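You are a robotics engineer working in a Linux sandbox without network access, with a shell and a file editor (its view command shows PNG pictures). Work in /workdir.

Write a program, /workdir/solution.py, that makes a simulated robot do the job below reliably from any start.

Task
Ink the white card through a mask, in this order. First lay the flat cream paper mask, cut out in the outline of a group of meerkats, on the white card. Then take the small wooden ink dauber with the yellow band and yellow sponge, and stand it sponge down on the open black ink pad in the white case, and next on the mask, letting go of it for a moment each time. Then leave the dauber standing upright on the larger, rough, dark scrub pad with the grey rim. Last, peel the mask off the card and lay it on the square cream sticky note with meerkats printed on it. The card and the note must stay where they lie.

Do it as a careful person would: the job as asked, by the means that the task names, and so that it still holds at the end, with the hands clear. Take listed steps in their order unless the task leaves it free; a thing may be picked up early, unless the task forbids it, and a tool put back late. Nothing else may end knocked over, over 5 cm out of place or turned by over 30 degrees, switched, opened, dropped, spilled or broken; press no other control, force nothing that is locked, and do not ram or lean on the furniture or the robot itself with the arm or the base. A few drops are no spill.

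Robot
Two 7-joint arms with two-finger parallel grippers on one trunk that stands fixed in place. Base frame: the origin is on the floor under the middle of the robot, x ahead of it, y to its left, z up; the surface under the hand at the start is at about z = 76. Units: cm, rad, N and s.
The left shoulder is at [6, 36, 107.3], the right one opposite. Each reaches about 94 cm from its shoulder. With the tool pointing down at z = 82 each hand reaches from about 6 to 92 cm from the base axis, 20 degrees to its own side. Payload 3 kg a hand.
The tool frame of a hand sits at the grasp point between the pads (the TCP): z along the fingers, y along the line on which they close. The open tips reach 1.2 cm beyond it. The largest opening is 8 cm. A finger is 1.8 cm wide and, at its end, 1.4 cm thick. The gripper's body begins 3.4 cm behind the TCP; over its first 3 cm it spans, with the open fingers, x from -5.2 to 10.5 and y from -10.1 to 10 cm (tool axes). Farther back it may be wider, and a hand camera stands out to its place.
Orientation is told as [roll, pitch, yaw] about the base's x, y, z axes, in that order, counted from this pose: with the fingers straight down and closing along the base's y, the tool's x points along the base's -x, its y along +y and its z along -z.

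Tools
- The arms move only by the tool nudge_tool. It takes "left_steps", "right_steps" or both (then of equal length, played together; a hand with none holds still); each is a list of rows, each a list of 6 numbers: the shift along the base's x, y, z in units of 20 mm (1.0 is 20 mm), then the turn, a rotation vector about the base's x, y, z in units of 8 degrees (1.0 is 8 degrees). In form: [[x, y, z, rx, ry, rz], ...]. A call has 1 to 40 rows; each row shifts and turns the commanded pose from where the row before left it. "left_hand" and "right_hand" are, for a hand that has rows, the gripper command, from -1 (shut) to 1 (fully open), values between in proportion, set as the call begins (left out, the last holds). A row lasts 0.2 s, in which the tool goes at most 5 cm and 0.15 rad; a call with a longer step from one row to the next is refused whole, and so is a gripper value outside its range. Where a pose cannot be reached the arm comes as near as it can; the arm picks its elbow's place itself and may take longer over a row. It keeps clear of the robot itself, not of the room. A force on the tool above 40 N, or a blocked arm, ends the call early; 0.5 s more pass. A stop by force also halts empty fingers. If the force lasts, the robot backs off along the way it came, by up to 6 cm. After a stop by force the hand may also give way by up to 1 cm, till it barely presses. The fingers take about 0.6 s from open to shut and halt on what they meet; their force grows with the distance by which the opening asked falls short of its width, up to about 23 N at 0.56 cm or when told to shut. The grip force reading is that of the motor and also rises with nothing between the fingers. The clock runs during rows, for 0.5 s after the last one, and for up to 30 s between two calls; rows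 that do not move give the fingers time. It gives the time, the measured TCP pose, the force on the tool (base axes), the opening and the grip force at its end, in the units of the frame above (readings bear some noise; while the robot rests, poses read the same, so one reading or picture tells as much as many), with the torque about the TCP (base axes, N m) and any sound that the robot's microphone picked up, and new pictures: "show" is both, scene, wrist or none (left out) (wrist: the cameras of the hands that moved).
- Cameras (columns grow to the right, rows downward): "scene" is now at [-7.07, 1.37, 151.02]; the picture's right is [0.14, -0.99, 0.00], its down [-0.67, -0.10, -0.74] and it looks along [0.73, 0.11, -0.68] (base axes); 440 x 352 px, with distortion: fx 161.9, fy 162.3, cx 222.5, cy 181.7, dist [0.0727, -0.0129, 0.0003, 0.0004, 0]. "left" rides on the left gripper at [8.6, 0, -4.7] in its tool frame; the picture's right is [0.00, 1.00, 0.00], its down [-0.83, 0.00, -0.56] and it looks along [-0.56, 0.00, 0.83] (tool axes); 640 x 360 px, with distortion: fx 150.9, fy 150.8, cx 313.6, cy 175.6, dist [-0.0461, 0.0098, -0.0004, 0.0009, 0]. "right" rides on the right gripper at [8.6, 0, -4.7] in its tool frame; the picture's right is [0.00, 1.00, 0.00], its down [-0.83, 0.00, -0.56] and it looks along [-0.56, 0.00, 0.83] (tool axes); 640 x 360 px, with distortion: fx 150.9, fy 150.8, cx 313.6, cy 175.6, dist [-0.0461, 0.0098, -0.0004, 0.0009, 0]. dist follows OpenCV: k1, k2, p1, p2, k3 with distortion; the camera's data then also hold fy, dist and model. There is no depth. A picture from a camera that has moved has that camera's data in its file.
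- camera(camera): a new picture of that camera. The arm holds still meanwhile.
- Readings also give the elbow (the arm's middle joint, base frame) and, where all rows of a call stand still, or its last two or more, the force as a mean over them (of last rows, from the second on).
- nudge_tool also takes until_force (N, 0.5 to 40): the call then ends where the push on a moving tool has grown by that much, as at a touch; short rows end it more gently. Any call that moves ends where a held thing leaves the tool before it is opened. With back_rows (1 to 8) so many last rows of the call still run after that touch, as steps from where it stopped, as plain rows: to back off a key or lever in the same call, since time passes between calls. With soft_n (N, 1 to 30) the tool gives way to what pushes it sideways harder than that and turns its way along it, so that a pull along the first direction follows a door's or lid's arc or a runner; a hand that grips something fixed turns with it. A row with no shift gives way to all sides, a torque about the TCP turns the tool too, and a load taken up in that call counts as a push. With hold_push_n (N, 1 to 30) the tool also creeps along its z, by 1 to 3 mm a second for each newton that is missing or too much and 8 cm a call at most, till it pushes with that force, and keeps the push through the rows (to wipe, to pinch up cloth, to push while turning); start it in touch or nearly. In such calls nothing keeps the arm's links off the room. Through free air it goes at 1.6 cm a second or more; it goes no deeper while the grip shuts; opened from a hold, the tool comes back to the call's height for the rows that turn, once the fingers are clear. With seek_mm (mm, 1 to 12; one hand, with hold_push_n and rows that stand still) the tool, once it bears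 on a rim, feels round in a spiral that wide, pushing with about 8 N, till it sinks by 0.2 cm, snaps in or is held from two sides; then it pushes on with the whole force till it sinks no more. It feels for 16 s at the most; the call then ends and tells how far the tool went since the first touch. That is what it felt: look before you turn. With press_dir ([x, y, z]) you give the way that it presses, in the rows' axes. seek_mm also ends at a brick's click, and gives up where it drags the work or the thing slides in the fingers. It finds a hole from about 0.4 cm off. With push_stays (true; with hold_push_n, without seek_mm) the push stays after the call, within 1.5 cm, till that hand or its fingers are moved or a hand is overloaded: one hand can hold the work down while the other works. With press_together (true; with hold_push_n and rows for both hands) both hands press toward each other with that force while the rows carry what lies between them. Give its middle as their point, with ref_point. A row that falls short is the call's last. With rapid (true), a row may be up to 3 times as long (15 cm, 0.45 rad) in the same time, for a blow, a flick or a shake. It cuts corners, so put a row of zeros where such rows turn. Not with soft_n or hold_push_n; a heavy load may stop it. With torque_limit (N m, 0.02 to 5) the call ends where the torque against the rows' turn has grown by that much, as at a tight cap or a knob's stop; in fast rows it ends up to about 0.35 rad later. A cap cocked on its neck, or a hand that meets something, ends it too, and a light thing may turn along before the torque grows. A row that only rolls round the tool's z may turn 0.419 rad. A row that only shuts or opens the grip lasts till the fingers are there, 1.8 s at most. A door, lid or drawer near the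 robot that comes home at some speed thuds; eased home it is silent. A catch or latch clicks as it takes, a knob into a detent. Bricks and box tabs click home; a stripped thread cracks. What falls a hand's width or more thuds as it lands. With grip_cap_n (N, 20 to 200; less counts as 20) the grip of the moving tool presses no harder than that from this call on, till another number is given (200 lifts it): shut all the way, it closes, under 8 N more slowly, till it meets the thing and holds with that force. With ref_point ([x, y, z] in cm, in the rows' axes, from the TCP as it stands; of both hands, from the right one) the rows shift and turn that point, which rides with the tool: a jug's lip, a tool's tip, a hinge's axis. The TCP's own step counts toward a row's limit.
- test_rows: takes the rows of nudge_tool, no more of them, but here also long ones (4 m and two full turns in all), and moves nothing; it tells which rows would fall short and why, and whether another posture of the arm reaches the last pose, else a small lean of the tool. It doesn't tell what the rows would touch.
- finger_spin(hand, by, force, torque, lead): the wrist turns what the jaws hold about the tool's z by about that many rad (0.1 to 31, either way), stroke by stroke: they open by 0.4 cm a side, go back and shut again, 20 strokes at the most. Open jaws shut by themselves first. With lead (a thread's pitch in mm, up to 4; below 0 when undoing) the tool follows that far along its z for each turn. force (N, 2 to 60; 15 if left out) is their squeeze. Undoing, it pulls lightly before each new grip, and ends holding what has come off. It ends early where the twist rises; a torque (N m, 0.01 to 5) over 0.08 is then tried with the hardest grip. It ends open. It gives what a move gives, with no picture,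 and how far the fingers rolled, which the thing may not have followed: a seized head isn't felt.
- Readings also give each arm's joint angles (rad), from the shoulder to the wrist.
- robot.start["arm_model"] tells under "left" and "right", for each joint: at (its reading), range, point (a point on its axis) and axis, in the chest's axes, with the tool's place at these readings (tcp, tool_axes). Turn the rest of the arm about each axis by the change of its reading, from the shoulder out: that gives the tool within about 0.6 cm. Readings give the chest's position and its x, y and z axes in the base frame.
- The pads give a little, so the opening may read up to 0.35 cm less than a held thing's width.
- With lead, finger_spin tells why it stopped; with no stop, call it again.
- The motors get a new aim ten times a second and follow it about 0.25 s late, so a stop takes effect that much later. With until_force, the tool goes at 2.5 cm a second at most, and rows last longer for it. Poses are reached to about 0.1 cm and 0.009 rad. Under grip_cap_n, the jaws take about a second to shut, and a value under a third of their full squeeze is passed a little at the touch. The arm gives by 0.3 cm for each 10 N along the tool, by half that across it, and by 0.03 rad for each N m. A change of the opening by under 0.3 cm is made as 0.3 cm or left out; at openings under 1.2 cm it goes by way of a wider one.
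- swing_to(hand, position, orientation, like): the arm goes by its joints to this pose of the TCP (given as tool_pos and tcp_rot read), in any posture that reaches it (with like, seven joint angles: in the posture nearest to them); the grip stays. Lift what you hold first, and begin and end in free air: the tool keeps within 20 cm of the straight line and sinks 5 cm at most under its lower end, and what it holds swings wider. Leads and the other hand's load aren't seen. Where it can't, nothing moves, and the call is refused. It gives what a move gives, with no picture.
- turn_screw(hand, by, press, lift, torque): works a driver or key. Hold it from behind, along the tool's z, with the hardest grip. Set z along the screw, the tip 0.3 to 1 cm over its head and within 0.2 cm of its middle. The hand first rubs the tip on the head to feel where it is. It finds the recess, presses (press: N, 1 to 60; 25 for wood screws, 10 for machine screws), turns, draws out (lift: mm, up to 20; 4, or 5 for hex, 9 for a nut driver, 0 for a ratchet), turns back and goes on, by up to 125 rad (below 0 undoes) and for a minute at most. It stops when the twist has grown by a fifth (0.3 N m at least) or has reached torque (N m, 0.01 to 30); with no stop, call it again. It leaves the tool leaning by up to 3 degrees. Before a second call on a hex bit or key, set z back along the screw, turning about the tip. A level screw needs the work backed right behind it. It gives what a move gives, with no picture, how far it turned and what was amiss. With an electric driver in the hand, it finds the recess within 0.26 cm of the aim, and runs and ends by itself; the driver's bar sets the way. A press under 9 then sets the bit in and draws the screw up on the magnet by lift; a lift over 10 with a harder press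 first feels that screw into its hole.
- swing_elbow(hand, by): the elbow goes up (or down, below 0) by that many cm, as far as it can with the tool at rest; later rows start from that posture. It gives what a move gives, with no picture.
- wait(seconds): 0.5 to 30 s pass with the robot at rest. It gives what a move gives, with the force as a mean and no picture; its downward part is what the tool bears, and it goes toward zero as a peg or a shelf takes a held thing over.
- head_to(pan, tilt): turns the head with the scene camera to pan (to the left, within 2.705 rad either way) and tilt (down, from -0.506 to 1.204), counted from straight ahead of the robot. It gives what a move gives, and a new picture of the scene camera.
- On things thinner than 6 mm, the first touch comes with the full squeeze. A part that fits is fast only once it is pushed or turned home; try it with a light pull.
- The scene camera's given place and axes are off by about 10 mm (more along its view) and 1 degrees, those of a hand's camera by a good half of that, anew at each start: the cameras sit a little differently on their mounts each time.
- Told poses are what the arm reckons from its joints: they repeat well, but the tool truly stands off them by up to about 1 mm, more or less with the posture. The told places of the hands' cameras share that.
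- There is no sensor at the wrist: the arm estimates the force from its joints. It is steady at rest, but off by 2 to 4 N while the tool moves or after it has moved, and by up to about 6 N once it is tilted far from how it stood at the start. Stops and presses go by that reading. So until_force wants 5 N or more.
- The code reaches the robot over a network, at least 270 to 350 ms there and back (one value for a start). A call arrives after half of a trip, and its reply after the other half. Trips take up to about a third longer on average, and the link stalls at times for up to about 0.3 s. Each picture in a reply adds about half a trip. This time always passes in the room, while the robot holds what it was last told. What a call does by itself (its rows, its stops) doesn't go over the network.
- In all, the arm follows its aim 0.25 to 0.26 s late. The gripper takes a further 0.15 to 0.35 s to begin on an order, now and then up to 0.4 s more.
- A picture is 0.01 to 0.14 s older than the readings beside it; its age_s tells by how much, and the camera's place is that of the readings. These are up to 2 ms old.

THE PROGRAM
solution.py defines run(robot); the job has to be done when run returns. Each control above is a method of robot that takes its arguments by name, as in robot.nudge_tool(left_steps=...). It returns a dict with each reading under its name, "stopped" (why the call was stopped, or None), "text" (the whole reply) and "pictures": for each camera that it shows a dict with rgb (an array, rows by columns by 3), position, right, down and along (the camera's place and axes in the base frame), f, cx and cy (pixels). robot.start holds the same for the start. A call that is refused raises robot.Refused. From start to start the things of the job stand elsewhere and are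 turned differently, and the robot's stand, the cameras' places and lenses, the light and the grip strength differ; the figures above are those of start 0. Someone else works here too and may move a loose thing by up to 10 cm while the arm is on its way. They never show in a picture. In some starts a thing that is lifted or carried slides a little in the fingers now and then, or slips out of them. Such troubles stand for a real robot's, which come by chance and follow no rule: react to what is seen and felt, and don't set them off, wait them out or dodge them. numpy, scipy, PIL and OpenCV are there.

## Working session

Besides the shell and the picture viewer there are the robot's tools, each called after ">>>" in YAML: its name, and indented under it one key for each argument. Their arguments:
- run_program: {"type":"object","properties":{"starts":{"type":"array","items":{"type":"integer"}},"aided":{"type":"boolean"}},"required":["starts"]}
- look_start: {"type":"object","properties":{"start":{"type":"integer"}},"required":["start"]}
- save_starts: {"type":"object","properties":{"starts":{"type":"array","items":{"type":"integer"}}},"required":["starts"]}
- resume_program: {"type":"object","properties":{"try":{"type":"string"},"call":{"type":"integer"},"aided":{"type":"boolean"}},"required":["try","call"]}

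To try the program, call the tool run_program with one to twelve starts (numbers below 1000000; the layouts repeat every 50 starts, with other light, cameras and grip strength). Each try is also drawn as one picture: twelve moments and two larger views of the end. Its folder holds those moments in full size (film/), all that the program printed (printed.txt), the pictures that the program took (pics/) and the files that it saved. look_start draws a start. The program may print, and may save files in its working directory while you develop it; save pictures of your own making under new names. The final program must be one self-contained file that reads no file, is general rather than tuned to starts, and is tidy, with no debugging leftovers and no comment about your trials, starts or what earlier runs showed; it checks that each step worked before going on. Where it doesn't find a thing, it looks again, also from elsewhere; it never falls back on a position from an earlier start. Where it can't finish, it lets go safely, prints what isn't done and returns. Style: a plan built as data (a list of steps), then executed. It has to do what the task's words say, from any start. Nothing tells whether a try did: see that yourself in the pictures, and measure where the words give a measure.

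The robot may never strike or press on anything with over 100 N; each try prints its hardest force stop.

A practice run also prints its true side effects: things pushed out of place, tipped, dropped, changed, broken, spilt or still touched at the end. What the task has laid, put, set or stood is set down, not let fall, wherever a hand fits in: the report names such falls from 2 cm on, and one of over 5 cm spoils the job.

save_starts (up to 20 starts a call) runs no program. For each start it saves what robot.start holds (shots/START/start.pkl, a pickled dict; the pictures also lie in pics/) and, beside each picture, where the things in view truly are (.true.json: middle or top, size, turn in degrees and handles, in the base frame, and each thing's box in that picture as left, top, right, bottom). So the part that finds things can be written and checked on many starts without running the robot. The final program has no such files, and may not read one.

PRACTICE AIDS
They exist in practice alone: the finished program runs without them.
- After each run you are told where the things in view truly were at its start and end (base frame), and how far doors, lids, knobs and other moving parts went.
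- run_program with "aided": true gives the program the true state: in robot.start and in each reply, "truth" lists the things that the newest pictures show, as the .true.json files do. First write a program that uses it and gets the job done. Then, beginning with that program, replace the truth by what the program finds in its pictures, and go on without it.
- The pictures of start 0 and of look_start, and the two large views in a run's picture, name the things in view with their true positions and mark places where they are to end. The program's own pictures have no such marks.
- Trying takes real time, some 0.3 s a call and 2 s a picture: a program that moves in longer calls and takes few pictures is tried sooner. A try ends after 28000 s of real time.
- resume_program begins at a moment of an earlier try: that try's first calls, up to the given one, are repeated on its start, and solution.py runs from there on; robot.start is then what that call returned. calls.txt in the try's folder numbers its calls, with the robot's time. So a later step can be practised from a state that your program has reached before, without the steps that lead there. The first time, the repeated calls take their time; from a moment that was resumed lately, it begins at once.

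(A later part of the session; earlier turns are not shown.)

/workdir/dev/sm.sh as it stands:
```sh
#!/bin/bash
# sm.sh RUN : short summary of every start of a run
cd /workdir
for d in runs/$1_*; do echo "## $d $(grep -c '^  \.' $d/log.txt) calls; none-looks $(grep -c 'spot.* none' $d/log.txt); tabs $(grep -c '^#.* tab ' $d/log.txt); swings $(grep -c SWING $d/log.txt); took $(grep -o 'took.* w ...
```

>>> run_program:
  starts: [84,88,105,106,107,108,109,110,111,112]
  aided: true

```text
start 84: the program ran to its end; ended at 702 s after 353 calls; force stops 0; side effects: none; picture: runs/081_start84/film.png
truly, at the start (base frame, cm): flat meerkat mask middle [41.4, 0.0, 76.0], its own corners [[40.0, 3.4, 76.0], [40.0, -3.4, 76.0], [43.9, -1.2, 76.0], [44.1, -0.1, 76.0]], 100% lying open; white stamped card middle [55.9, 5.6, 76.3], its own corners [[50.8, 11.9, 76.3], [50.8, -0.8, 76.3], [61.0, -0.8, 76.3], [61.0, 11.9, 76.3]], 100% lying open; yellow ink dauber middle [32.4, -6.6, 78.5], turned -81.0 degrees; black ink pad middle [69.3, -16.2, 77.7], turned -84.0 degrees; stamp scrub pad middle [24.5, 10.4, 76.6], turned -177.0 degrees; stamped sticky note middle [53.8, -9.3, 76.5], its own corners [[50.0, -5.5, 76.3], [50.0, -13.1, 76.3], [57.6, -13.0, 76.8], [57.5, -5.4, 76.8]], 100% lying open; meerkat stamp middle [69.1, 9.4, 78.3], turned -87.0 degrees; large acrylic block middle [69.8, 8.9, 77.1], turned -86.0 degrees; ink pad lid middle [69.3, -16.2, 76.7], turned -84.0 degrees; grid paper pad middle [61.7, -2.1, 76.1], turned -90.0 degrees; cream card middle [51.5, -46.0, 76.0], its own corners [[47.5, -41.0, 76.0], [48.1, -51.4, 76.0], [55.5, -51.0, 76.0], [54.9, -40.6, 76.0]], 100% lying open; lid of the red ink pad middle [64.7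, -45.0, 77.7], turned to -0.0 degrees (shut 0.0, open 170.0); small acrylic block middle [87.0, 20.0, 76.8], turned -95.0 degrees; red ink pad middle [65.0, -45.0, 76.7], turned -90.0 degrees; long acrylic block middle [88.0, 6.0, 76.8], turned -87.0 degrees; blue cap middle [71.0, 43.0, 77.6], turned -90.0 degrees
truly, at the end (base frame, cm): flat meerkat mask middle [56.3, 4.2, 76.4], its own corners [[55.0, 7.6, 76.4], [54.9, 0.9, 76.4], [58.1, 3.0, 76.4], [58.3, 4.1, 76.4]], 100% lying open; white stamped card middle [56.0, 5.6, 76.3], its own corners [[50.9, 11.9, 76.3], [50.9, -0.8, 76.3], [61.1, -0.8, 76.3], [61.1, 11.9, 76.3]], 100% lying open; yellow ink dauber middle [56.6, 3.9, 79.0], turned -86.0 degrees; black ink pad middle [69.5, -16.1, 77.7], turned -84.0 degrees; stamp scrub pad middle [24.5, 10.4, 76.6], turned -177.0 degrees; stamped sticky note middle [53.8, -9.3, 76.5], its own corners [[50.0, -5.5, 76.3], [50.1, -13.1, 76.3], [57.6, -13.1, 76.8], [57.5, -5.5, 76.8]], 100% lying open; cream card middle [51.5, -46.0, 76.0], its own corners [[47.5, -41.0, 76.0], [48.1, -51.4, 76.0], [55.5, -51.0, 76.0], [54.9, -40.6, 76.0]], 100% lying open; lid of the red ink pad middle [64.7, -45.0, 77.7], turned to -0.0 degrees (shut 0.0, open 170.0); red ink pad middle [65.0, -45.0, 76.7], turned -90.0 degrees; blue card middle [51.0, -60.0, 76.0], its own corners [[47.7, -54.5, 76.0], [46.9, -65.0, 76.0], [54.3, -65.5, 76.0], [55.1, -55.0, 76.0]], 100% lying open; disc magnet middle [51.3, 63.6, 77.4], turned -90.0 degrees; disc magnet middle [54.0, 63.6, 77.4], turned -90.0 degrees; blue cap middle [71.0, 43.0, 77.6], turned -90.0 degrees; red cap middle [69.0, 50.0, 77.6], turned -90.0 degrees; blue ink cube middle [71.0, 43.0, 76.8], turned -90.0 degrees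; red ink cube middle [69.0, 50.0, 76.8], turned -90.0 degrees
truly, parts that move: lid of the red ink pad turns from 0 (shut) to 170 (open) degrees: -0 at the start, -0 to -0 on the way, -0 at the end; lid of the blue ink pad turns from 0 (shut) to 170 (open) degrees: -0 at the start, -0 to -0 on the way, -0 at the end
stand the dauber on the mask: the dauber is not to be seen
stand the dauber on the mask: the dauber is not to be seen
stand the dauber on the mask: the dauber is not to be seen
stand the dauber on the mask: the dauber is not to be seen
stand the dauber on the mask: the dauber is not to be seen
Not done: stand the dauber on the mask; leave the dauber on the scrub pad; lay the mask on the sticky note; see that the dauber still stands

start 88: the program ran to its end; ended at 532 s after 269 calls; force stops 0; side effects: none; picture: runs/081_start88/film.png
truly, at the start (base frame, cm): flat meerkat mask middle [41.4, -5.0, 76.0], its own corners [[40.0, -1.6, 76.0], [40.0, -8.4, 76.0], [43.9, -6.2, 76.0], [44.1, -5.1, 76.0]], 100% lying open; white stamped card middle [55.9, 0.5, 76.3], its own corners [[50.8, 6.9, 76.3], [50.8, -5.8, 76.3], [61.0, -5.8, 76.3], [61.0, 6.9, 76.3]], 100% lying open; yellow ink dauber middle [38.1, -44.3, 78.5], turned 93.0 degrees; black ink pad middle [69.3, -21.2, 77.7], turned -84.0 degrees; stamp scrub pad middle [31.5, 13.2, 76.7], turned -21.0 degrees; stamped sticky note middle [53.8, -14.3, 76.5], its own corners [[50.0, -10.5, 76.3], [50.0, -18.1, 76.3], [57.6, -18.1, 76.8], [57.5, -10.5, 76.8]], 100% lying open; grid paper pad middle [61.7, -7.1, 76.1], turned -90.0 degrees; meerkat stamp middle [69.1, 4.4, 78.3], turned -87.0 degrees; large acrylic block middle [69.8, 3.9, 77.1], turned -86.0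 degrees; cream card middle [51.5, -51.0, 76.0], its own corners [[47.5, -46.0, 76.0], [48.1, -56.4, 76.0], [55.5, -56.1, 76.0], [54.9, -45.6, 76.0]], 100% lying open; ink pad lid middle [69.3, -21.2, 76.7], turned -84.0 degrees; lid of the red ink pad middle [64.7, -50.0, 77.7], turned to -0.0 degrees (shut 0.0, open 170.0); red ink pad middle [65.0, -50.0, 76.7], turned -90.0 degrees; blue card middle [51.0, -65.0, 76.0], its own corners [[47.7, -59.5, 76.0], [46.9, -70.0, 76.0], [54.3, -70.5, 76.0], [55.0, -60.0, 76.0]], 100% lying open
truly, at the end (base frame, cm): flat meerkat mask middle [53.1, -14.3, 76.5], its own corners [[51.6, -11.0, 76.3], [52.0, -17.7, 76.3], [54.7, -15.3, 77.5], [54.7, -14.2, 77.4]], 100% lying open; white stamped card middle [56.1, 0.6, 76.3], its own corners [[51.0, 7.0, 76.3], [51.0, -5.7, 76.3], [61.1, -5.8, 76.3], [61.2, 6.9, 76.3]], 100% lying open; yellow ink dauber middle [31.5, 13.3, 79.9], turned 158.0 degrees; black ink pad middle [69.3, -21.0, 77.7], turned -84.0 degrees; stamp scrub pad middle [31.5, 13.2, 76.7], turned -21.0 degrees; stamped sticky note middle [53.8, -14.3, 76.5], its own corners [[50.0, -10.5, 76.3], [50.1, -18.1, 76.3], [57.6, -18.1, 76.8], [57.6, -10.5, 76.8]], 100% lying open; cream card middle [51.5, -51.0, 76.0], its own corners [[47.5, -46.0, 76.0], [48.1, -56.4, 76.0], [55.5, -56.1, 76.0], [54.9, -45.6, 76.0]], 100% lying open; lid of the red ink pad middle [64.7, -50.0, 77.7], turned to -0.0 degrees (shut 0.0, open 170.0); red ink pad middle [65.0, -50.0, 76.7], turned -90.0 degrees; red cap middle [69.0, 45.0, 77.6], turned -90.0 degrees; red ink cube middle [69.0, 45.0, 76.8], turned -90.0 degrees; blue cap middle [71.0, 38.0, 77.6], turned -90.0 degrees; blue ink cube middle [71.0, 38.0, 76.8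], turned -90.0 degrees; blue card middle [51.0, -65.0, 76.0], its own corners [[47.7, -59.5, 76.0], [46.9, -70.0, 76.0], [54.3, -70.5, 76.0], [55.0, -60.0, 76.0]], 100% lying open; ink pad lid middle [69.4, -21.1, 76.7], turned -84.0 degrees; stamping press middle [60.5, 65.0, 77.3], turned -90.0 degrees
truly, parts that move: lid of the red ink pad turns from 0 (shut) to 170 (open) degrees: -0 at the start, -0 to -0 on the way, -0 at the end; lid of the blue ink pad turns from 0 (shut) to 170 (open) degrees: -0 at the start, -0 to -0 on the way, -0 at the end
stand the dauber on the ink pad: the dauber slipped out of the fingers

start 105: the program ran to its end; ended at 512 s after 257 calls; force stops 0; side effects: none; picture: runs/081_start105/film.png
truly, at the start (base frame, cm): flat meerkat mask middle [46.4, -5.0, 76.0], its own corners [[45.0, -1.6, 76.0], [45.0, -8.4, 76.0], [48.9, -6.2, 76.0], [49.1, -5.1, 76.0]], 100% lying open; white stamped card middle [60.9, 0.6, 76.3], its own corners [[55.8, 6.9, 76.3], [55.8, -5.8, 76.3], [66.0, -5.8, 76.3], [66.0, 6.9, 76.3]], 100% lying open; yellow ink dauber middle [50.5, -23.4, 78.5], turned 106.0 degrees; black ink pad middle [74.3, -21.2, 77.7], turned -84.0 degrees; stamp scrub pad middle [59.7, 24.1, 76.7], turned -19.0 degrees; stamped sticky note middle [58.8, -14.3, 76.5], its own corners [[55.0, -10.5, 76.3], [55.0, -18.1, 76.3], [62.6, -18.0, 76.8], [62.5, -10.4, 76.8]], 100% lying open; meerkat stamp middle [74.1, 4.4, 78.3], turned -87.0 degrees; large acrylic block middle [74.8, 3.9, 77.1], turned -86.0 degrees; blue cap middle [76.0, 38.0, 77.6], turned -90.0 degrees; blue ink cube middle [76.0, 38.0, 76.8], turned -90.0 degrees; grid paper pad middle [66.7, -7.1, 76.1], turned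 -90.0 degrees; cream card middle [56.5, -51.0, 76.0], its own corners [[52.5, -46.0, 76.0], [53.1, -56.4, 76.0], [60.5, -56.0, 76.0], [59.9, -45.6, 76.0]], 100% lying open; ink pad lid middle [74.3, -21.2, 76.7], turned -84.0 degrees; lid of the red ink pad middle [69.7, -50.0, 77.7], turned to -0.0 degrees (shut 0.0, open 170.0); red ink pad middle [70.0, -50.0, 76.7], turned -90.0 degrees; red cap middle [74.0, 45.0, 77.6], turned -90.0 degrees
truly, at the end (base frame, cm): flat meerkat mask middle [57.9, -14.2, 76.5], its own corners [[56.4, -10.8, 76.3], [56.7, -17.6, 76.3], [59.8, -15.3, 77.4], [59.8, -14.2, 77.4]], 100% lying open; white stamped card middle [60.9, 0.5, 76.3], its own corners [[55.7, 6.7, 76.3], [55.9, -6.0, 76.3], [66.1, -5.8, 76.3], [65.8, 6.9, 76.3]], 100% lying open; yellow ink dauber middle [59.7, 24.3, 79.9], turned 103.0 degrees; black ink pad middle [74.4, -21.1, 77.7], turned -84.0 degrees; stamp scrub pad middle [59.7, 24.1, 76.7], turned -19.0 degrees; stamped sticky note middle [58.8, -14.3, 76.5], its own corners [[55.0, -10.5, 76.3], [55.1, -18.1, 76.3], [62.6, -18.0, 76.8], [62.5, -10.5, 76.8]], 100% lying open; cream card middle [56.5, -51.0, 76.0], its own corners [[52.5, -46.0, 76.0], [53.1, -56.4, 76.0], [60.5, -56.0, 76.0], [59.9, -45.6, 76.0]], 100% lying open; lid of the red ink pad middle [69.7, -50.0, 77.7], turned to -0.0 degrees (shut 0.0, open 170.0); red ink pad middle [70.0, -50.0, 76.7], turned -90.0 degrees; blue card middle [56.0, -65.0, 76.0], its own corners [[52.7, -59.5, 76.0], [51.9, -70.0, 76.0], [59.3, -70.5, 76.0], [60.1, -60.0, 76.0]], 100% lying open; red cap middle [74.0, 45.0, 77.6], turned -90.0 degrees; red ink cube middle [74.0, 45.0, 76.8], turned -90.0 degrees; blue cap middle [76.0, 38.0, 77.6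], turned -90.0 degrees; blue ink cube middle [76.0, 38.0, 76.8], turned -90.0 degrees; stamping press middle [65.5, 65.0, 77.3], turned -90.0 degrees; ink pad lid middle [74.3, -21.2, 76.7], turned -84.0 degrees
truly, parts that move: lid of the red ink pad turns from 0 (shut) to 170 (open) degrees: -0 at the start, -0 to -0 on the way, -0 at the end; lid of the blue ink pad turns from 0 (shut) to 170 (open) degrees: -0 at the start, -0 to -0 on the way, -0 at the end

start 106: the program ran to its end; ended at 552 s after 272 calls; force stops 0; side effects: none; picture: runs/081_start106/film.png
truly, at the start (base frame, cm): flat meerkat mask middle [41.4, 0.0, 76.0], its own corners [[40.0, 3.4, 76.0], [40.0, -3.4, 76.0], [43.9, -1.2, 76.0], [44.1, -0.1, 76.0]], 100% lying open; white stamped card middle [55.9, 5.6, 76.3], its own corners [[50.8, 11.9, 76.3], [50.8, -0.8, 76.3], [61.0, -0.8, 76.3], [61.0, 11.9, 76.3]], 100% lying open; yellow ink dauber middle [33.5, 6.6, 78.5], turned -94.0 degrees; black ink pad middle [69.3, -16.2, 77.7], turned -84.0 degrees; stamp scrub pad middle [43.1, 42.2, 76.7], turned -157.0 degrees; stamped sticky note middle [53.8, -9.3, 76.5], its own corners [[50.0, -5.5, 76.3], [50.0, -13.1, 76.3], [57.6, -13.0, 76.8], [57.5, -5.4, 76.8]], 100% lying open; blue cap middle [71.0, 43.0, 77.6], turned -90.0 degrees; blue ink cube middle [71.0, 43.0, 76.8], turned -90.0 degrees; red cap middle [69.0, 50.0, 77.6], turned -90.0 degrees; red ink cube middle [69.0, 50.0, 76.8], turned -90.0 degrees; ink pad lid middle [69.3, -16.2, 76.7], turned -84.0 degrees; meerkat stamp middle [69.1, 9.4, 78.3], turned -87.0 degrees; large acrylic block middle [69.8, 8.9, 77.1], turned -86.0 degrees; grid paper pad middle [61.7, -2.1,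 76.1], turned -90.0 degrees; disc magnet middle [54.0, 63.6, 77.4], turned -90.0 degrees; disc magnet middle [51.3, 63.6, 77.4], turned -90.0 degrees
truly, at the end (base frame, cm): flat meerkat mask middle [53.6, -9.3, 76.5], its own corners [[52.2, -5.9, 76.3], [52.3, -12.7, 76.3], [54.7, -10.4, 77.5], [54.6, -9.3, 77.4]], 100% lying open; white stamped card middle [57.1, 5.1, 76.3], its own corners [[50.8, 10.3, 76.3], [53.4, -2.2, 76.3], [63.3, -0.2, 76.3], [60.8, 12.3, 76.3]], 100% lying open; yellow ink dauber middle [43.2, 42.3, 79.9], turned -99.0 degrees; black ink pad middle [69.4, -16.1, 77.7], turned -84.0 degrees; stamp scrub pad middle [43.1, 42.2, 76.7], turned -157.0 degrees; stamped sticky note middle [53.8, -9.3, 76.3], its own corners [[50.0, -5.5, 76.3], [50.1, -13.1, 76.3], [57.7, -13.1, 76.3], [57.6, -5.5, 76.3]], 100% lying open; cream card middle [51.5, -46.0, 76.0], its own corners [[47.5, -41.0, 76.0], [48.1, -51.4, 76.0], [55.5, -51.0, 76.0], [54.9, -40.6, 76.0]], 100% lying open; lid of the red ink pad middle [64.7, -45.0, 77.7], turned to -0.0 degrees (shut 0.0, open 170.0); red ink pad middle [65.0, -45.0, 76.7], turned -90.0 degrees; blue card middle [51.0, -60.0, 76.0], its own corners [[47.7, -54.5, 76.0], [46.9, -65.0, 76.0], [54.3, -65.5, 76.0], [55.1, -55.0, 76.0]], 100% lying open; blue cap middle [71.0, 43.0, 77.6], turned -90.0 degrees; red cap middle [69.0, 50.0, 77.6], turned -90.0 degrees; blue ink cube middle [71.0, 43.0, 76.8], turned -90.0 degrees; red ink cube middle [69.0, 50.0, 76.8], turned -90.0 degrees; lid of the blue ink pad middle [64.7, -60.0, 77.7], turned to -0.0 degrees (shut 0.0, open 170.0); blue ink pad middle [65.0, -60.0, 76.7], turned -90.0 degrees
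truly, parts that move: lid of the red ink pad turns from 0 (shut) to 170 (open) degrees: -0 at the start, -0 to -0 on the way, -0 at the end; lid of the blue ink pad turns from 0 (shut) to 170 (open) degrees: -0 at the start, -0 to -0 on the way, -0 at the end

start 107: the program ran to its end; ended at 608 s after 301 calls; force stops 0; side effects: none; picture: runs/081_start107/film.png
truly, at the start (base frame, cm): flat meerkat mask middle [41.4, 0.0, 76.0], its own corners [[40.0, 3.4, 76.0], [40.0, -3.4, 76.0], [43.9, -1.2, 76.0], [44.1, -0.1, 76.0]], 100% lying open; white stamped card middle [55.9, 5.6, 76.3], its own corners [[50.8, 11.9, 76.3], [50.8, -0.8, 76.3], [61.0, -0.8, 76.3], [61.0, 11.9, 76.3]], 100% lying open; yellow ink dauber middle [37.2, -37.1, 78.5], turned -95.0 degrees; black ink pad middle [69.3, -16.2, 77.7], turned -84.0 degrees; stamp scrub pad middle [33.8, 34.6, 76.7], turned -136.0 degrees; stamped sticky note middle [53.8, -9.3, 76.5], its own corners [[50.0, -5.5, 76.3], [50.0, -13.1, 76.3], [57.6, -13.0, 76.8], [57.5, -5.4, 76.8]], 100% lying open; lid of the red ink pad middle [64.7, -45.0, 77.7], turned to -0.0 degrees (shut 0.0, open 170.0); meerkat stamp middle [69.1, 9.4, 78.3], turned -87.0 degrees; red ink pad middle [65.0, -45.0, 76.7], turned -90.0 degrees; large acrylic block middle [69.8, 8.9, 77.1], turned -86.0 degrees; cream card middle [51.5, -46.0, 76.0], its own corners [[47.5, -41.0, 76.0], [48.1, -51.4, 76.0], [55.5, -51.0, 76.0], [54.9, -40.6, 76.0]], 100% lying open; ink pad lid middle [69.3, -16.2, 76.7], turned -84.0 degrees; blue cap middle [71.0, 43.0, 77.6], turned -90.0 degrees; grid paper pad middle [61.7, -2.1, 76.1], turned -90.0 degrees; blue ink cube middle [71.0, 43.0, 76.8], turned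 -90.0 degrees; wooden sun stamp middle [82.5, -42.0, 77.2], turned -86.0 degrees
truly, at the end (base frame, cm): flat meerkat mask middle [53.2, -9.7, 76.5], its own corners [[51.6, -6.4, 76.3], [52.1, -13.1, 76.3], [54.8, -10.6, 77.6], [54.7, -9.5, 77.4]], 100% lying open; white stamped card middle [56.3, 5.2, 76.3], its own corners [[50.9, 11.2, 76.3], [51.6, -1.4, 76.3], [61.8, -0.8, 76.3], [61.0, 11.9, 76.3]], 100% lying open; yellow ink dauber middle [33.8, 35.0, 79.9], turned -131.0 degrees; black ink pad middle [69.4, -16.2, 77.7], turned -84.0 degrees; stamp scrub pad middle [33.8, 34.6, 76.7], turned -136.0 degrees; stamped sticky note middle [53.8, -9.3, 76.5], its own corners [[50.0, -5.5, 76.3], [50.1, -13.1, 76.3], [57.6, -13.1, 76.8], [57.5, -5.5, 76.8]], 100% lying open; cream card middle [51.5, -46.0, 76.0], its own corners [[47.5, -41.0, 76.0], [48.1, -51.4, 76.0], [55.5, -51.0, 76.0], [54.9, -40.6, 76.0]], 100% lying open; lid of the red ink pad middle [64.7, -45.0, 77.7], turned to -0.0 degrees (shut 0.0, open 170.0); red ink pad middle [65.0, -45.0, 76.7], turned -90.0 degrees; blue card middle [51.0, -60.0, 76.0], its own corners [[47.7, -54.5, 76.0], [46.9, -65.0, 76.0], [54.3, -65.5, 76.0], [55.1, -55.0, 76.0]], 100% lying open; blue cap middle [71.0, 43.0, 77.6], turned -90.0 degrees; red cap middle [69.0, 50.0, 77.6], turned -90.0 degrees; blue ink cube middle [71.0, 43.0, 76.8], turned -90.0 degrees; red ink cube middle [69.0, 50.0, 76.8], turned -90.0 degrees; lid of the blue ink pad middle [64.7, -60.0, 77.7], turned to -0.0 degrees (shut 0.0, open 170.0); blue ink pad middle [65.0, -60.0, 76.7], turned -90.0 degrees
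truly, parts that move: lid of the red ink pad turns from 0 (shut) to 170 (open) degrees: -0 at the start, -0 to -0 on the way, -0 at the end; lid of the blue ink pad turns from 0 (shut) to 170 (open) degrees: -0 at the start, -0 to -0 on the way, -0 at the end
leave the dauber on the scrub pad: the dauber slipped out of the fingers

start 108: the program ran to its end; ended at 2679 s after 1397 calls; force stops 1, the hardest at 40 N; side effects: yellow dauber tipped; picture: runs/081_start108/film.png
truly, at the start (base frame, cm): flat meerkat mask middle [41.4, 0.0, 76.0], its own corners [[40.0, 3.4, 76.0], [40.0, -3.4, 76.0], [43.9, -1.2, 76.0], [44.1, -0.1, 76.0]], 100% lying open; white stamped card middle [55.9, 5.5, 76.3], its own corners [[50.8, 11.9, 76.3], [50.8, -0.8, 76.3], [61.0, -0.8, 76.3], [61.0, 11.9, 76.3]], 100% lying open; yellow ink dauber middle [31.1, -10.2, 78.5], turned -77.0 degrees; black ink pad middle [69.3, -16.2, 77.7], turned -84.0 degrees; stamp scrub pad middle [39.8, 38.3, 76.7], turned 17.0 degrees; stamped sticky note middle [53.8, -9.3, 76.5], its own corners [[50.0, -5.5, 76.3], [50.0, -13.1, 76.3], [57.6, -13.1, 76.8], [57.5, -5.5, 76.8]], 100% lying open; ink pad lid middle [69.3, -16.2, 76.7], turned -84.0 degrees; lid of the red ink pad middle [64.7, -45.0, 77.7], turned to -0.0 degrees (shut 0.0, open 170.0); red ink pad middle [65.0, -45.0, 76.7], turned -90.0 degrees; meerkat stamp middle [69.1, 9.4, 78.3], turned -87.0 degrees; cream card middle [51.5, -46.0, 76.0], its own corners [[47.5, -41.0, 76.0], [48.1, -51.4, 76.0], [55.5, -51.1, 76.0], [54.9, -40.6, 76.0]], 100% lying open; blue cap middle [71.0, 43.0, 77.6], turned -90.0 degrees; blue ink cube middle [71.0, 43.0, 76.8], turned -90.0 degrees; large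 acrylic block middle [69.8, 8.9, 77.1], turned -86.0 degrees; grid paper pad middle [61.7, -2.1, 76.1], turned -90.0 degrees; wooden sun stamp middle [82.5, -42.0, 77.2], turned -86.0 degrees
truly, at the end (base frame, cm): flat meerkat mask middle [55.2, 4.0, 76.4], its own corners [[53.7, 7.4, 76.4], [53.9, 0.6, 76.4], [57.1, 2.8, 77.0], [57.1, 3.9, 77.1]], 100% lying open; white stamped card middle [56.0, 5.5, 76.3], its own corners [[50.9, 11.9, 76.3], [51.0, -0.8, 76.3], [61.2, -0.8, 76.3], [61.1, 11.9, 76.3]], 100% lying open; yellow ink dauber middle [39.7, 31.3, 77.0], turned 89.0 degrees; black ink pad middle [69.3, -16.1, 77.7], turned -84.0 degrees; stamp scrub pad middle [39.8, 38.5, 76.7], turned 16.0 degrees; stamped sticky note middle [53.8, -9.3, 76.5], its own corners [[50.0, -5.5, 76.3], [50.1, -13.1, 76.3], [57.6, -13.1, 76.8], [57.5, -5.5, 76.8]], 100% lying open; cream card middle [51.5, -46.0, 76.0], its own corners [[47.5, -41.0, 76.0], [48.1, -51.4, 76.0], [55.5, -51.1, 76.0], [54.9, -40.6, 76.0]], 100% lying open; lid of the red ink pad middle [64.7, -45.0, 77.7], turned to -0.0 degrees (shut 0.0, open 170.0); red ink pad middle [65.0, -45.0, 76.7], turned -90.0 degrees; blue card middle [51.0, -60.0, 76.0], its own corners [[47.7, -54.5, 76.0], [46.9, -65.0, 76.0], [54.3, -65.5, 76.0], [55.0, -55.0, 76.0]], 100% lying open; blue cap middle [71.0, 43.0, 77.6], turned -90.0 degrees; red cap middle [69.0, 50.0, 77.6], turned -90.0 degrees; blue ink cube middle [71.0, 43.0, 76.8], turned -90.0 degrees; red ink cube middle [69.0, 50.0, 76.8], turned -90.0 degrees; lid of the blue ink pad middle [64.7, -60.0, 77.7], turned to -0.0 degrees (shut 0.0, open 170.0); blue ink pad middle [65.0, -60.0, 76.7], turned -90.0 degrees
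truly, parts that move: lid of the red ink pad turns from 0 (shut) to 170 (open) degrees: -0 at the start, -0 to -0 on the way, -0 at the end; lid of the blue ink pad turns from 0 (shut) to 170 (open) degrees: -0 at the start, -0 to -0 on the way, -0 at the end
make room round the mask: the dauber slipped out of the fingers
make room round the mask: the dauber slipped out of the fingers
leave the dauber on the scrub pad: the dauber slipped out of the fingers
leave the dauber on the scrub pad: the dauber slipped out of the fingers
leave the dauber on the scrub pad: the dauber slipped out of the fingers
leave the dauber on the scrub pad: the fingers do not get round the dauber
leave the dauber on the scrub pad: the fingers do not get round the dauber
leave the dauber on the scrub pad: the fingers do not get round the dauber
leave the dauber on the scrub pad: the fingers do not get round the dauber
leave the dauber on the scrub pad: the fingers do not get round the dauber
leave the dauber on the scrub pad: the fingers do not get round the dauber
leave the dauber on the scrub pad: the fingers do not get round the dauber
leave the dauber on the scrub pad: the fingers do not get round the dauber
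leave the dauber on the scrub pad: the fingers do not get round the dauber
leave the dauber on the scrub pad: the fingers do not get round the dauber
leave the dauber on the scrub pad: the fingers do not get round the dauber
leave the dauber on the scrub pad: the fingers do not get round the dauber
leave the dauber on the scrub pad: the fingers do not get round the dauber
leave the dauber on the scrub pad: the fingers do not get round the dauber
leave the dauber on the scrub pad: the fingers do not get round the dauber
leave the dauber on the scrub pad: the fingers do not get round the dauber
leave the dauber on the scrub pad: the fingers do not get round the dauber
Not done: leave the dauber on the scrub pad; lay the mask on the sticky note; see that the dauber still stands

start 109: the program ran to its end; ended at 585 s after 299 calls; force stops 0; side effects: none; picture: runs/081_start109/film.png
truly, at the start (base frame, cm): flat meerkat mask middle [41.4, 0.0, 76.0], its own corners [[40.0, 3.4, 76.0], [40.0, -3.4, 76.0], [43.9, -1.2, 76.0], [44.1, -0.1, 76.0]], 100% lying open; white stamped card middle [55.9, 5.6, 76.3], its own corners [[50.8, 11.9, 76.3], [50.8, -0.8, 76.3], [61.0, -0.8, 76.3], [61.0, 11.9, 76.3]], 100% lying open; yellow ink dauber middle [34.4, -9.3, 78.5], turned 41.0 degrees; black ink pad middle [69.3, -16.2, 77.7], turned -84.0 degrees; stamp scrub pad middle [54.2, 28.6, 76.7], turned -114.0 degrees; stamped sticky note middle [53.8, -9.3, 76.5], its own corners [[50.0, -5.5, 76.3], [50.0, -13.1, 76.3], [57.6, -13.0, 76.8], [57.5, -5.4, 76.8]], 100% lying open; meerkat stamp middle [69.1, 9.4, 78.3], turned -87.0 degrees; large acrylic block middle [69.8, 8.9, 77.1], turned -86.0 degrees; grid paper pad middle [61.7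, -2.1, 76.1], turned -90.0 degrees; ink pad lid middle [69.3, -16.2, 76.7], turned -84.0 degrees; blue cap middle [71.0, 43.0, 77.6], turned -90.0 degrees; blue ink cube middle [71.0, 43.0, 76.8], turned -90.0 degrees; small acrylic block middle [87.0, 20.0, 76.8], turned -95.0 degrees; cream card middle [51.5, -46.0, 76.0], its own corners [[47.5, -41.0, 76.0], [48.1, -51.4, 76.0], [55.5, -51.0, 76.0], [54.9, -40.6, 76.0]], 100% lying open; red cap middle [69.0, 50.0, 77.6], turned -90.0 degrees; lid of the red ink pad middle [64.7, -45.0, 77.7], turned to -0.0 degrees (shut 0.0, open 170.0)
truly, at the end (base frame, cm): flat meerkat mask middle [53.1, -9.3, 76.5], its own corners [[51.5, -6.0, 76.3], [52.0, -12.7, 76.3], [54.7, -10.3, 77.5], [54.6, -9.2, 77.4]], 100% lying open; white stamped card middle [56.1, 5.5, 76.3], its own corners [[51.0, 11.8, 76.3], [51.1, -0.9, 76.3], [61.2, -0.8, 76.3], [61.1, 11.9, 76.3]], 100% lying open; yellow ink dauber middle [59.4, 34.9, 79.9], turned 43.0 degrees; black ink pad middle [69.4, -16.1, 77.7], turned -84.0 degrees; stamp scrub pad middle [59.4, 34.9, 76.7], turned -113.0 degrees; stamped sticky note middle [53.8, -9.3, 76.5], its own corners [[50.0, -5.5, 76.3], [50.1, -13.1, 76.3], [57.6, -13.1, 76.8], [57.5, -5.5, 76.8]], 100% lying open; cream card middle [51.5, -46.0, 76.0], its own corners [[47.5, -41.0, 76.0], [48.1, -51.4, 76.0], [55.5, -51.0, 76.0], [54.9, -40.6, 76.0]], 100% lying open; lid of the red ink pad middle [64.7, -45.0, 77.7], turned to -0.0 degrees (shut 0.0, open 170.0); red ink pad middle [65.0, -45.0, 76.7], turned -90.0 degrees; blue card middle [51.0, -60.0, 76.0], its own corners [[47.7, -54.5, 76.0], [46.9, -65.0, 76.0], [54.3, -65.5, 76.0], [55.1, -55.0, 76.0]], 100% lying open; blue cap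 middle [71.0, 43.0, 77.6], turned -90.0 degrees; red cap middle [69.0, 50.0, 77.6], turned -90.0 degrees; blue ink cube middle [71.0, 43.0, 76.8], turned -90.0 degrees; red ink cube middle [69.0, 50.0, 76.8], turned -90.0 degrees; lid of the blue ink pad middle [64.7, -60.0, 77.7], turned to -0.0 degrees (shut 0.0, open 170.0); blue ink pad middle [65.0, -60.0, 76.7], turned -90.0 degrees
truly, parts that move: lid of the red ink pad turns from 0 (shut) to 170 (open) degrees: -0 at the start, -0 to -0 on the way, -0 at the end; lid of the blue ink pad turns from 0 (shut) to 170 (open) degrees: -0 at the start, -0 to -0 on the way, -0 at the end; lever of the embossing press turns from -16 (shut) to 0 (open) degrees: -16 at the start, -16 to -16 on the way, -16 at the end

start 110: the program ran to its end; ended at 583 s after 285 calls; force stops 0; side effects: none; picture: runs/081_start110/film.png
truly, at the start (base frame, cm): flat meerkat mask middle [51.4, -10.0, 76.0], its own corners [[50.0, -6.6, 76.0], [50.0, -13.4, 76.0], [53.9, -11.2, 76.0], [54.1, -10.1, 76.0]], 100% lying open; white stamped card middle [65.9, -4.4, 76.3], its own corners [[60.8, 1.9, 76.3], [60.8, -10.8, 76.3], [71.0, -10.8, 76.3], [71.0, 1.9, 76.3]], 100% lying open; yellow ink dauber middle [47.1, -26.9, 78.5], turned -38.0 degrees; black ink pad middle [79.3, -26.2, 77.7], turned -84.0 degrees; stamp scrub pad middle [36.3, 21.6, 76.7], turned 180.0 degrees; stamped sticky note middle [63.8, -19.3, 76.5], its own corners [[60.0, -15.5, 76.3], [60.0, -23.1, 76.3], [67.6, -23.0, 76.8], [67.5, -15.4, 76.8]], 100% lying open; meerkat stamp middle [79.1, -0.6, 78.3], turned -87.0 degrees; large acrylic block middle [79.8, -1.1, 77.1], turned -86.0 degrees; grid paper pad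 middle [71.7, -12.1, 76.1], turned -90.0 degrees; blue cap middle [81.0, 33.0, 77.6], turned -90.0 degrees; blue ink cube middle [81.0, 33.0, 76.8], turned -90.0 degrees; ink pad lid middle [79.3, -26.2, 76.7], turned -84.0 degrees; red cap middle [79.0, 40.0, 77.6], turned -90.0 degrees
truly, at the end (base frame, cm): flat meerkat mask middle [63.4, -19.4, 76.5], its own corners [[62.0, -16.1, 76.3], [62.2, -22.8, 76.3], [64.5, -20.6, 77.5], [64.5, -19.4, 77.5]], 100% lying open; white stamped card middle [66.1, -4.5, 76.3], its own corners [[61.0, 1.9, 76.3], [61.0, -10.8, 76.3], [71.2, -10.8, 76.3], [71.1, 1.9, 76.3]], 100% lying open; yellow ink dauber middle [36.5, 21.6, 79.9], turned -54.0 degrees; black ink pad middle [79.4, -26.1, 77.7], turned -84.0 degrees; stamp scrub pad middle [36.3, 21.6, 76.7], turned 180.0 degrees; stamped sticky note middle [63.8, -19.3, 76.3], its own corners [[60.0, -15.5, 76.3], [60.1, -23.1, 76.3], [67.6, -23.1, 76.3], [67.6, -15.5, 76.3]], 100% lying open; disc magnet middle [61.3, 53.6, 77.4], turned -90.0 degrees; disc magnet middle [64.0, 53.6, 77.4], turned -90.0 degrees; cream card middle [61.5, -56.0, 76.0], its own corners [[57.5, -51.0, 76.0], [58.1, -61.4, 76.0], [65.5, -61.0, 76.0], [64.9, -50.6, 76.0]], 100% lying open; stamping press middle [70.5, 60.0, 77.3], turned -90.0 degrees; lid of the red ink pad middle [74.7, -55.0, 77.7], turned to -0.0 degrees (shut 0.0, open 170.0); red cap middle [79.0, 40.0, 77.6], turned -90.0 degrees; red ink cube middle [79.0, 40.0, 76.8], turned -90.0 degrees; red ink pad middle [75.0, -55.0, 76.7], turned -90.0 degrees; blue card middle [61.0, -70.0, 76.0], its own corners [[57.7, -64.5, 76.0], [56.9, -75.0, 76.0], [64.3, -75.5, 76.0], [65.1, -65.0, 76.0]], 100% lying open
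truly, parts that move: lid of the red ink pad turns from 0 (shut) to 170 (open) degrees: -0 at the start, -0 to -0 on the way, -0 at the end

start 111: the program ran to its end; ended at 497 s after 251 calls; force stops 0; side effects: none; picture: runs/081_start111/film.png
truly, at the start (base frame, cm): flat meerkat mask middle [41.4, 0.0, 76.0], its own corners [[40.0, 3.4, 76.0], [40.0, -3.4, 76.0], [43.9, -1.2, 76.0], [44.1, -0.1, 76.0]], 100% lying open; white stamped card middle [55.9, 5.5, 76.3], its own corners [[50.8, 11.9, 76.3], [50.8, -0.8, 76.3], [61.0, -0.8, 76.3], [61.0, 11.9, 76.3]], 100% lying open; yellow ink dauber middle [22.6, -2.8, 78.5], turned -123.0 degrees; black ink pad middle [69.3, -16.2, 77.7], turned -84.0 degrees; stamp scrub pad middle [35.2, 13.8, 76.7], turned 92.0 degrees; stamped sticky note middle [53.8, -9.3, 76.5], its own corners [[50.0, -5.5, 76.3], [50.0, -13.1, 76.3], [57.6, -13.1, 76.8], [57.5, -5.5, 76.8]], 100% lying open; ink pad lid middle [69.3, -16.2, 76.7], turned -84.0 degrees; grid paper pad middle [61.7, -2.1, 76.1], turned -90.0 degrees; meerkat stamp middle [69.1, 9.4, 78.3], turned -87.0 degrees; large acrylic block middle [69.8, 8.9, 77.1], turned -86.0 degrees; cream card middle [51.5, -46.0, 76.0], its own corners [[47.5, -41.0, 76.0], [48.1, -51.4, 76.0], [55.5, -51.1, 76.0], [54.9, -40.6, 76.0]], 100% lying open; lid of the red ink pad middle [64.7, -45.0, 77.7], turned to -0.0 degrees (shut 0.0, open 170.0); red ink pad middle [65.0, -45.0, 76.7], turned -90.0 degrees; blue cap middle [71.0, 43.0, 77.6], turned -90.0 degrees; blue ink cube middle [71.0, 43.0, 76.8], turned -90.0 degrees; red cap middle [69.0, 50.0, 77.6], turned -90.0 degrees
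truly, at the end (base frame, cm): flat meerkat mask middle [53.1, -9.5, 76.5], its own corners [[51.6, -6.2, 76.3], [52.0, -12.9, 76.3], [54.5, -10.6, 77.5], [54.5, -9.5, 77.5]], 100% lying open; white stamped card middle [56.1, 5.4, 76.3], its own corners [[51.0, 11.8, 76.3], [51.0, -0.9, 76.3], [61.1, -0.9, 76.3], [61.2, 11.8, 76.3]], 100% lying open; yellow ink dauber middle [35.4, 14.0, 79.9], turned -114.0 degrees; black ink pad middle [69.5, -16.2, 77.7], turned -84.0 degrees; stamp scrub pad middle [35.2, 13.8, 76.7], turned 92.0 degrees; stamped sticky note middle [53.8, -9.3, 76.3], its own corners [[50.0, -5.5, 76.3], [50.1, -13.1, 76.3], [57.6, -13.1, 76.3], [57.6, -5.5, 76.3]], 100% lying open; cream card middle [51.5, -46.0, 76.0], its own corners [[47.5, -41.0, 76.0], [48.1, -51.4, 76.0], [55.5, -51.1, 76.0], [54.9, -40.6, 76.0]], 100% lying open; lid of the red ink pad middle [64.7, -45.0, 77.7], turned to -0.0 degrees (shut 0.0, open 170.0); red ink pad middle [65.0, -45.0, 76.7], turned -90.0 degrees; blue card middle [51.0, -60.0, 76.0], its own corners [[47.7, -54.5, 76.0], [46.9, -65.0, 76.0], [54.3, -65.5, 76.0], [55.0, -55.0, 76.0]], 100% lying open; blue cap middle [71.0, 43.0, 77.6], turned -90.0 degrees; red cap middle [69.0, 50.0, 77.6], turned -90.0 degrees; blue ink cube middle [71.0, 43.0, 76.8], turned -90.0 degrees; red ink cube middle [69.0, 50.0, 76.8], turned -90.0 degrees; lid of the blue ink pad middle [64.7, -60.0, 77.7], turned to -0.0 degrees (shut 0.0, open 170.0); blue ink pad middle [65.0, -60.0, 76.7], turned -90.0 degrees
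truly, parts that move: lid of the red ink pad turns from 0 (shut) to 170 (open) degrees: -0 at the start, -0 to -0 on the way, -0 at the end; lid of the blue ink pad turns from 0 (shut) to 170 (open) degrees: -0 at the start, -0 to -0 on the way, -0 at the end

start 112: the program ran to its end; ended at 486 s after 244 calls; force stops 0; side effects: none; picture: runs/081_start112/film.png
truly, at the start (base frame, cm): flat meerkat mask middle [46.4, 0.0, 76.0], its own corners [[45.0, 3.4, 76.0], [45.0, -3.4, 76.0], [48.9, -1.2, 76.0], [49.1, -0.1, 76.0]], 100% lying open; white stamped card middle [60.9, 5.5, 76.3], its own corners [[55.8, 11.9, 76.3], [55.8, -0.8, 76.3], [66.0, -0.8, 76.3], [66.0, 11.9, 76.3]], 100% lying open; yellow ink dauber middle [33.5, -12.6, 78.5], turned 52.0 degrees; black ink pad middle [74.3, -16.2, 77.7], turned -84.0 degrees; stamp scrub pad middle [36.2, 12.0, 76.7], turned -81.0 degrees; stamped sticky note middle [58.8, -9.3, 76.5], its own corners [[55.0, -5.5, 76.3], [55.0, -13.1, 76.3], [62.6, -13.1, 76.8], [62.5, -5.5, 76.8]], 100% lying open; meerkat stamp middle [74.1, 9.4, 78.3], turned -87.0 degrees; large acrylic block middle [74.8, 8.9, 77.1], turned -86.0 degrees; grid paper pad middle [66.7, -2.1, 76.1], turned -90.0 degrees; lid of the red ink pad middle [69.7, -45.0, 77.7], turned to -0.0 degrees (shut 0.0, open 170.0); cream card middle [56.5, -46.0, 76.0], its own corners [[52.5, -41.0, 76.0], [53.1, -51.4, 76.0], [60.5, -51.1, 76.0], [59.9, -40.6, 76.0]], 100% lying open; blue cap middle [76.0, 43.0, 77.6], turned -90.0 degrees; red ink pad middle [70.0, -45.0, 76.7], turned -90.0 degrees; blue ink cube middle [76.0, 43.0, 76.8], turned -90.0 degrees; ink pad lid middle [74.3, -16.2, 76.7], turned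 -84.0 degrees; small acrylic block middle [92.0, 20.0, 76.8], turned -95.0 degrees
truly, at the end (base frame, cm): flat meerkat mask middle [58.1, -9.5, 76.5], its own corners [[56.6, -6.1, 76.3], [56.9, -12.9, 76.3], [59.7, -10.6, 77.5], [59.6, -9.5, 77.4]], 100% lying open; white stamped card middle [61.0, 5.6, 76.3], its own corners [[56.0, 12.0, 76.3], [55.9, -0.7, 76.3], [66.1, -0.8, 76.3], [66.1, 11.9, 76.3]], 100% lying open; yellow ink dauber middle [36.2, 12.0, 79.9], turned 53.0 degrees; black ink pad middle [74.4, -16.1, 77.7], turned -84.0 degrees; stamp scrub pad middle [36.2, 12.0, 76.7], turned -81.0 degrees; stamped sticky note middle [58.8, -9.3, 76.5], its own corners [[55.0, -5.5, 76.3], [55.1, -13.1, 76.3], [62.6, -13.1, 76.8], [62.5, -5.5, 76.8]], 100% lying open; cream card middle [56.5, -46.0, 76.0], its own corners [[52.5, -41.0, 76.0], [53.1, -51.4, 76.0], [60.5, -51.1, 76.0], [59.9, -40.6, 76.0]], 100% lying open; blue card middle [56.0, -60.0, 76.0], its own corners [[52.7, -54.5, 76.0], [51.9, -65.0, 76.0], [59.3, -65.5, 76.0], [60.0, -55.0, 76.0]], 100% lying open; lid of the red ink pad middle [69.7, -45.0, 77.7], turned to -0.0 degrees (shut 0.0, open 170.0); red ink pad middle [70.0, -45.0, 76.7], turned -90.0 degrees; red cap middle [74.0, 50.0, 77.6], turned -90.0 degrees; blue cap middle [76.0, 43.0, 77.6], turned -90.0 degrees; red ink cube middle [74.0, 50.0, 76.8], turned -90.0 degrees; blue ink cube middle [76.0, 43.0, 76.8], turned -90.0 degrees; lid of the blue ink pad middle [69.7, -60.0, 77.7], turned to -0.0 degrees (shut 0.0, open 170.0); blue ink pad middle [70.0, -60.0, 76.7], turned -90.0 degrees
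truly, parts that move: lid of the red ink pad turns from 0 (shut) to 170 (open) degrees: -0 at the start, -0 to -0 on the way, -0 at the end; lid of the blue ink pad turns from 0 (shut) to 170 (open) degrees: -0 at the start, -0 to -0 on the way, -0 at the end
```

```bash
cd /workdir; dev/sm.sh 081 100 | grep -v 'do not get round' | cut -c1-200; grep -E '^#.*(spot|hover|took|pinch)|^==|^    T' runs/081_start84/log.txt | sed -n '8,45p' | cut -c1-190
```

```text
## runs/081_start105 257 calls; none-looks 0; tabs 1; swings 0; took w0.06 w0.03 ; blot 0.50
## runs/081_start106 272 calls; none-looks 5; tabs 1; swings 0; took w0.09 w0.11 ; blot 0.50
## runs/081_start107 301 calls; none-looks 3; tabs 1; swings 8; took w0.08 w0.12 ; blot 0.49
!! leave the dauber on the scrub pad: the dauber slipped out of the fingers
## runs/081_start108 1397 calls; none-looks 5; tabs 1; swings 16; took w0.10 ; blot -1.00
!! make room round the mask: the dauber slipped out of the fingers
!! make room round the mask: the dauber slipped out of the fingers
!! leave the dauber on the scrub pad: the dauber slipped out of the fingers
!! leave the dauber on the scrub pad: the dauber slipped out of the fingers
!! leave the dauber on the scrub pad: the dauber slipped out of the fingers
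!! Not done: leave the dauber on the scrub pad; lay the mask on the sticky note; see that the dauber
  .495 t952 l31 [39.09,30.32,78.43] [-0.003,0.002,-1.679] F[-0,-0,0] w6.61 g0 q[0.5,0.2,-0.2,2.9,0.5,0.1,-1.8] e[19,31,137] STOP stopped in row 19 (left hand): the force on the tool passed its limit a
## runs/081_start109 299 calls; none-looks 10; tabs 1; swings 2; took w0.06 w0.09 ; blot 0.59
## runs/081_start110 285 calls; none-looks 9; tabs 2; swings 0; took w0.10 w0.13 ; blot 0.65
## runs/081_start111 251 calls; none-looks 5; tabs 1; swings 0; took w0.08 w0.05 ; blot 0.81
## runs/081_start112 244 calls; none-looks 2; tabs 1; swings 0; took w0.07 w0.11 ; blot 0.50
## runs/081_start84 353 calls; none-looks 78; tabs 1; swings 7; took w0.07 ; blot -1.00
!! stand the dauber on the mask: the dauber is not to be seen
!! stand the dauber on the mask: the dauber is not to be seen
!! stand the dauber on the mask: the dauber is not to be seen
!! stand the dauber on the mask: the dauber is not to be seen
!! stand the dauber on the mask: the dauber is not to be seen
!! Not done: stand the dauber on the mask; leave the dauber on the scrub pad; lay the mask on the st
## runs/081_start88 269 calls; none-looks 4; tabs 1; swings 0; took w0.07 w0.10 ; blot 0.57
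!! stand the dauber on the ink pad: the dauber slipped out of the fingers
#26 spot dauber [32.41,-6.66,76.00] 0.0 s0.96 T[32.4,-6.6,78.5] tilt 0
#42 spot dauber [43.98,-15.99,76.00] 0.0 s0.95 T[44.0,-15.9,78.5] tilt 0
    T[41.4,0.0,76.0][40.0,3.4,76.0,40.0,-3.4,76.0,43.9,-1.2,76.0,44.1,-0.1,76.0]76.0 T[55.9,5.6,76.3][50.8,11.9,76.3,50.8,-0.8,7 T[44.0,-15.9,78.5] tilt 0 blot -1.00
== 42 lay the mask on the card
#45 spot white card none T[55.9,5.6,76.3][5
#47 spot white card none T[55.9,5.6,76.3][5
#49 spot white card [55.76,5.52,76.33] -1.0 s0.62 T[55.9,5.6,76.3][5
#52 spot white card [55.76,5.52,76.33] -0.0 s0.60 T[55.9,5.6,76.3][5
#56 spot mask [41.38,-0.03,76.00] 0.2 s0.96 T[41.4,0.0,76.0][4
#61 hover [41.34,0.08,76.00] 0.4 s0.96 reach 2.86 T[41.4,0.0,76.0][40.0,3.4,76.0,40.0,-3.4,76.0,43.9,-1.2,76.0,44.1,-0.1,76.0]76.0
#67 hover [41.28,0.14,76.00] 0.1 s0.92 reach 1.84 T[41.3,0.0,76.1][40.0,3.4,76.0,39.9,-3.4,76.0,43.5,-1.2,76.2,43.6,-0.1,76.0]76.7
#74 pinch True w0.07
#76 took [39.45,-0.31,83.62] w0.07 T[38.6,0.0,81.1][37.6,3.4,80.5,37.5,-3.3,80.3,39.8,-1.1,82.0,39.8,0.0,82.0]82.6
#80 spot white card [56.36,5.51,76.33] -1.0 s0.48 T[55.9,5.6,76.3][5
#100 spot mask [56.39,4.19,76.33] -0.9 s0.89 T[56.3,4.2,76.4][5
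    T[56.3,4.2,76.4][55.1,7.6,76.4,54.9,0.9,76.4,58.1,3.0,76.4,58.1,4.1,76.4]76.9 T[56.0,5.6,76.3][50.9,11.9,76.3,50.9,-0.8,7 T[44.0,-15.9,78.5] tilt 0 blot -1.00
== 100 stand the dauber on the ink pad
#103 spot ink pad [69.35,-16.13,78.60] 8.0 s0.71 T[69.3,-16.2,77.7]
#105 spot ink pad [69.77,-16.28,78.60] 7.0 s0.69 T[69.3,-16.2,77.7]
#107 spot dauber [43.99,-15.99,76.00] 0.0 s0.95 T[44.0,-15.9,78.5] tilt 0
#115 spot ink pad [69.77,-16.28,78.60] 7.0 s0.73 T[69.3,-16.2,77.7]
#126 spot dauber [69.86,-16.21,78.60] 0.0 s0.92 T[69.8,-16.1,81.1] tilt 0
#128 spot ink pad [69.95,-16.06,78.60] 5.0 s0.59 T[69.5,-16.1,77.7]
    T[56.3,4.2,76.4][55.1,7.6,76.4,54.9,0.9,76.4,58.1,3.0,76.4,58.1,4.1,76.4]76.9 T[56.0,5.6,76.3][50.9,11.9,76.3,50.9,-0.8,7 T[69.8,-16.1,81.1] tilt 0 blot -1.00
== 128 stand the dauber on the mask
#131 spot dauber [69.83,-16.24,78.60] 0.0 s0.91 T[69.8,-16.1,81.1] tilt 0
#133 spot ink pad [69.95,-16.06,78.60] 6.0 s0.60 T[69.5,-16.1,77.7]
#136 spot white card [55.96,5.52,76.33] -2.0 s0.57 T[56.0,5.6,76.3][5
#140 spot mask [56.34,4.18,76.33] -1.2 s0.89 T[56.3,4.2,76.4][5
#143 spot mask [56.38,4.19,76.33] -0.8 s0.89 T[56.3,4.2,76.4][5
#146 spot dauber [69.85,-16.21,78.60] 0.0 s0.92 T[69.8,-16.1,81.1] tilt 0
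#155 spot mask [56.38,4.18,76.33] -1.5 s0.89 T[56.3,4.2,76.4][5
#176 spot dauber none T[56.6,3.9,79.0] tilt 14
#178 spot dauber none T[56.6,3.9,79.0] tilt 14
#180 spot dauber none T[56.6,3.9,79.0] tilt 14
#182 spot dauber none T[56.6,3.9,79.0] tilt 14
#184 spot dauber none T[56.6,3.9,79.0] tilt 14
#186 spot dauber none T[56.6,3.9,79.0] tilt 14
```

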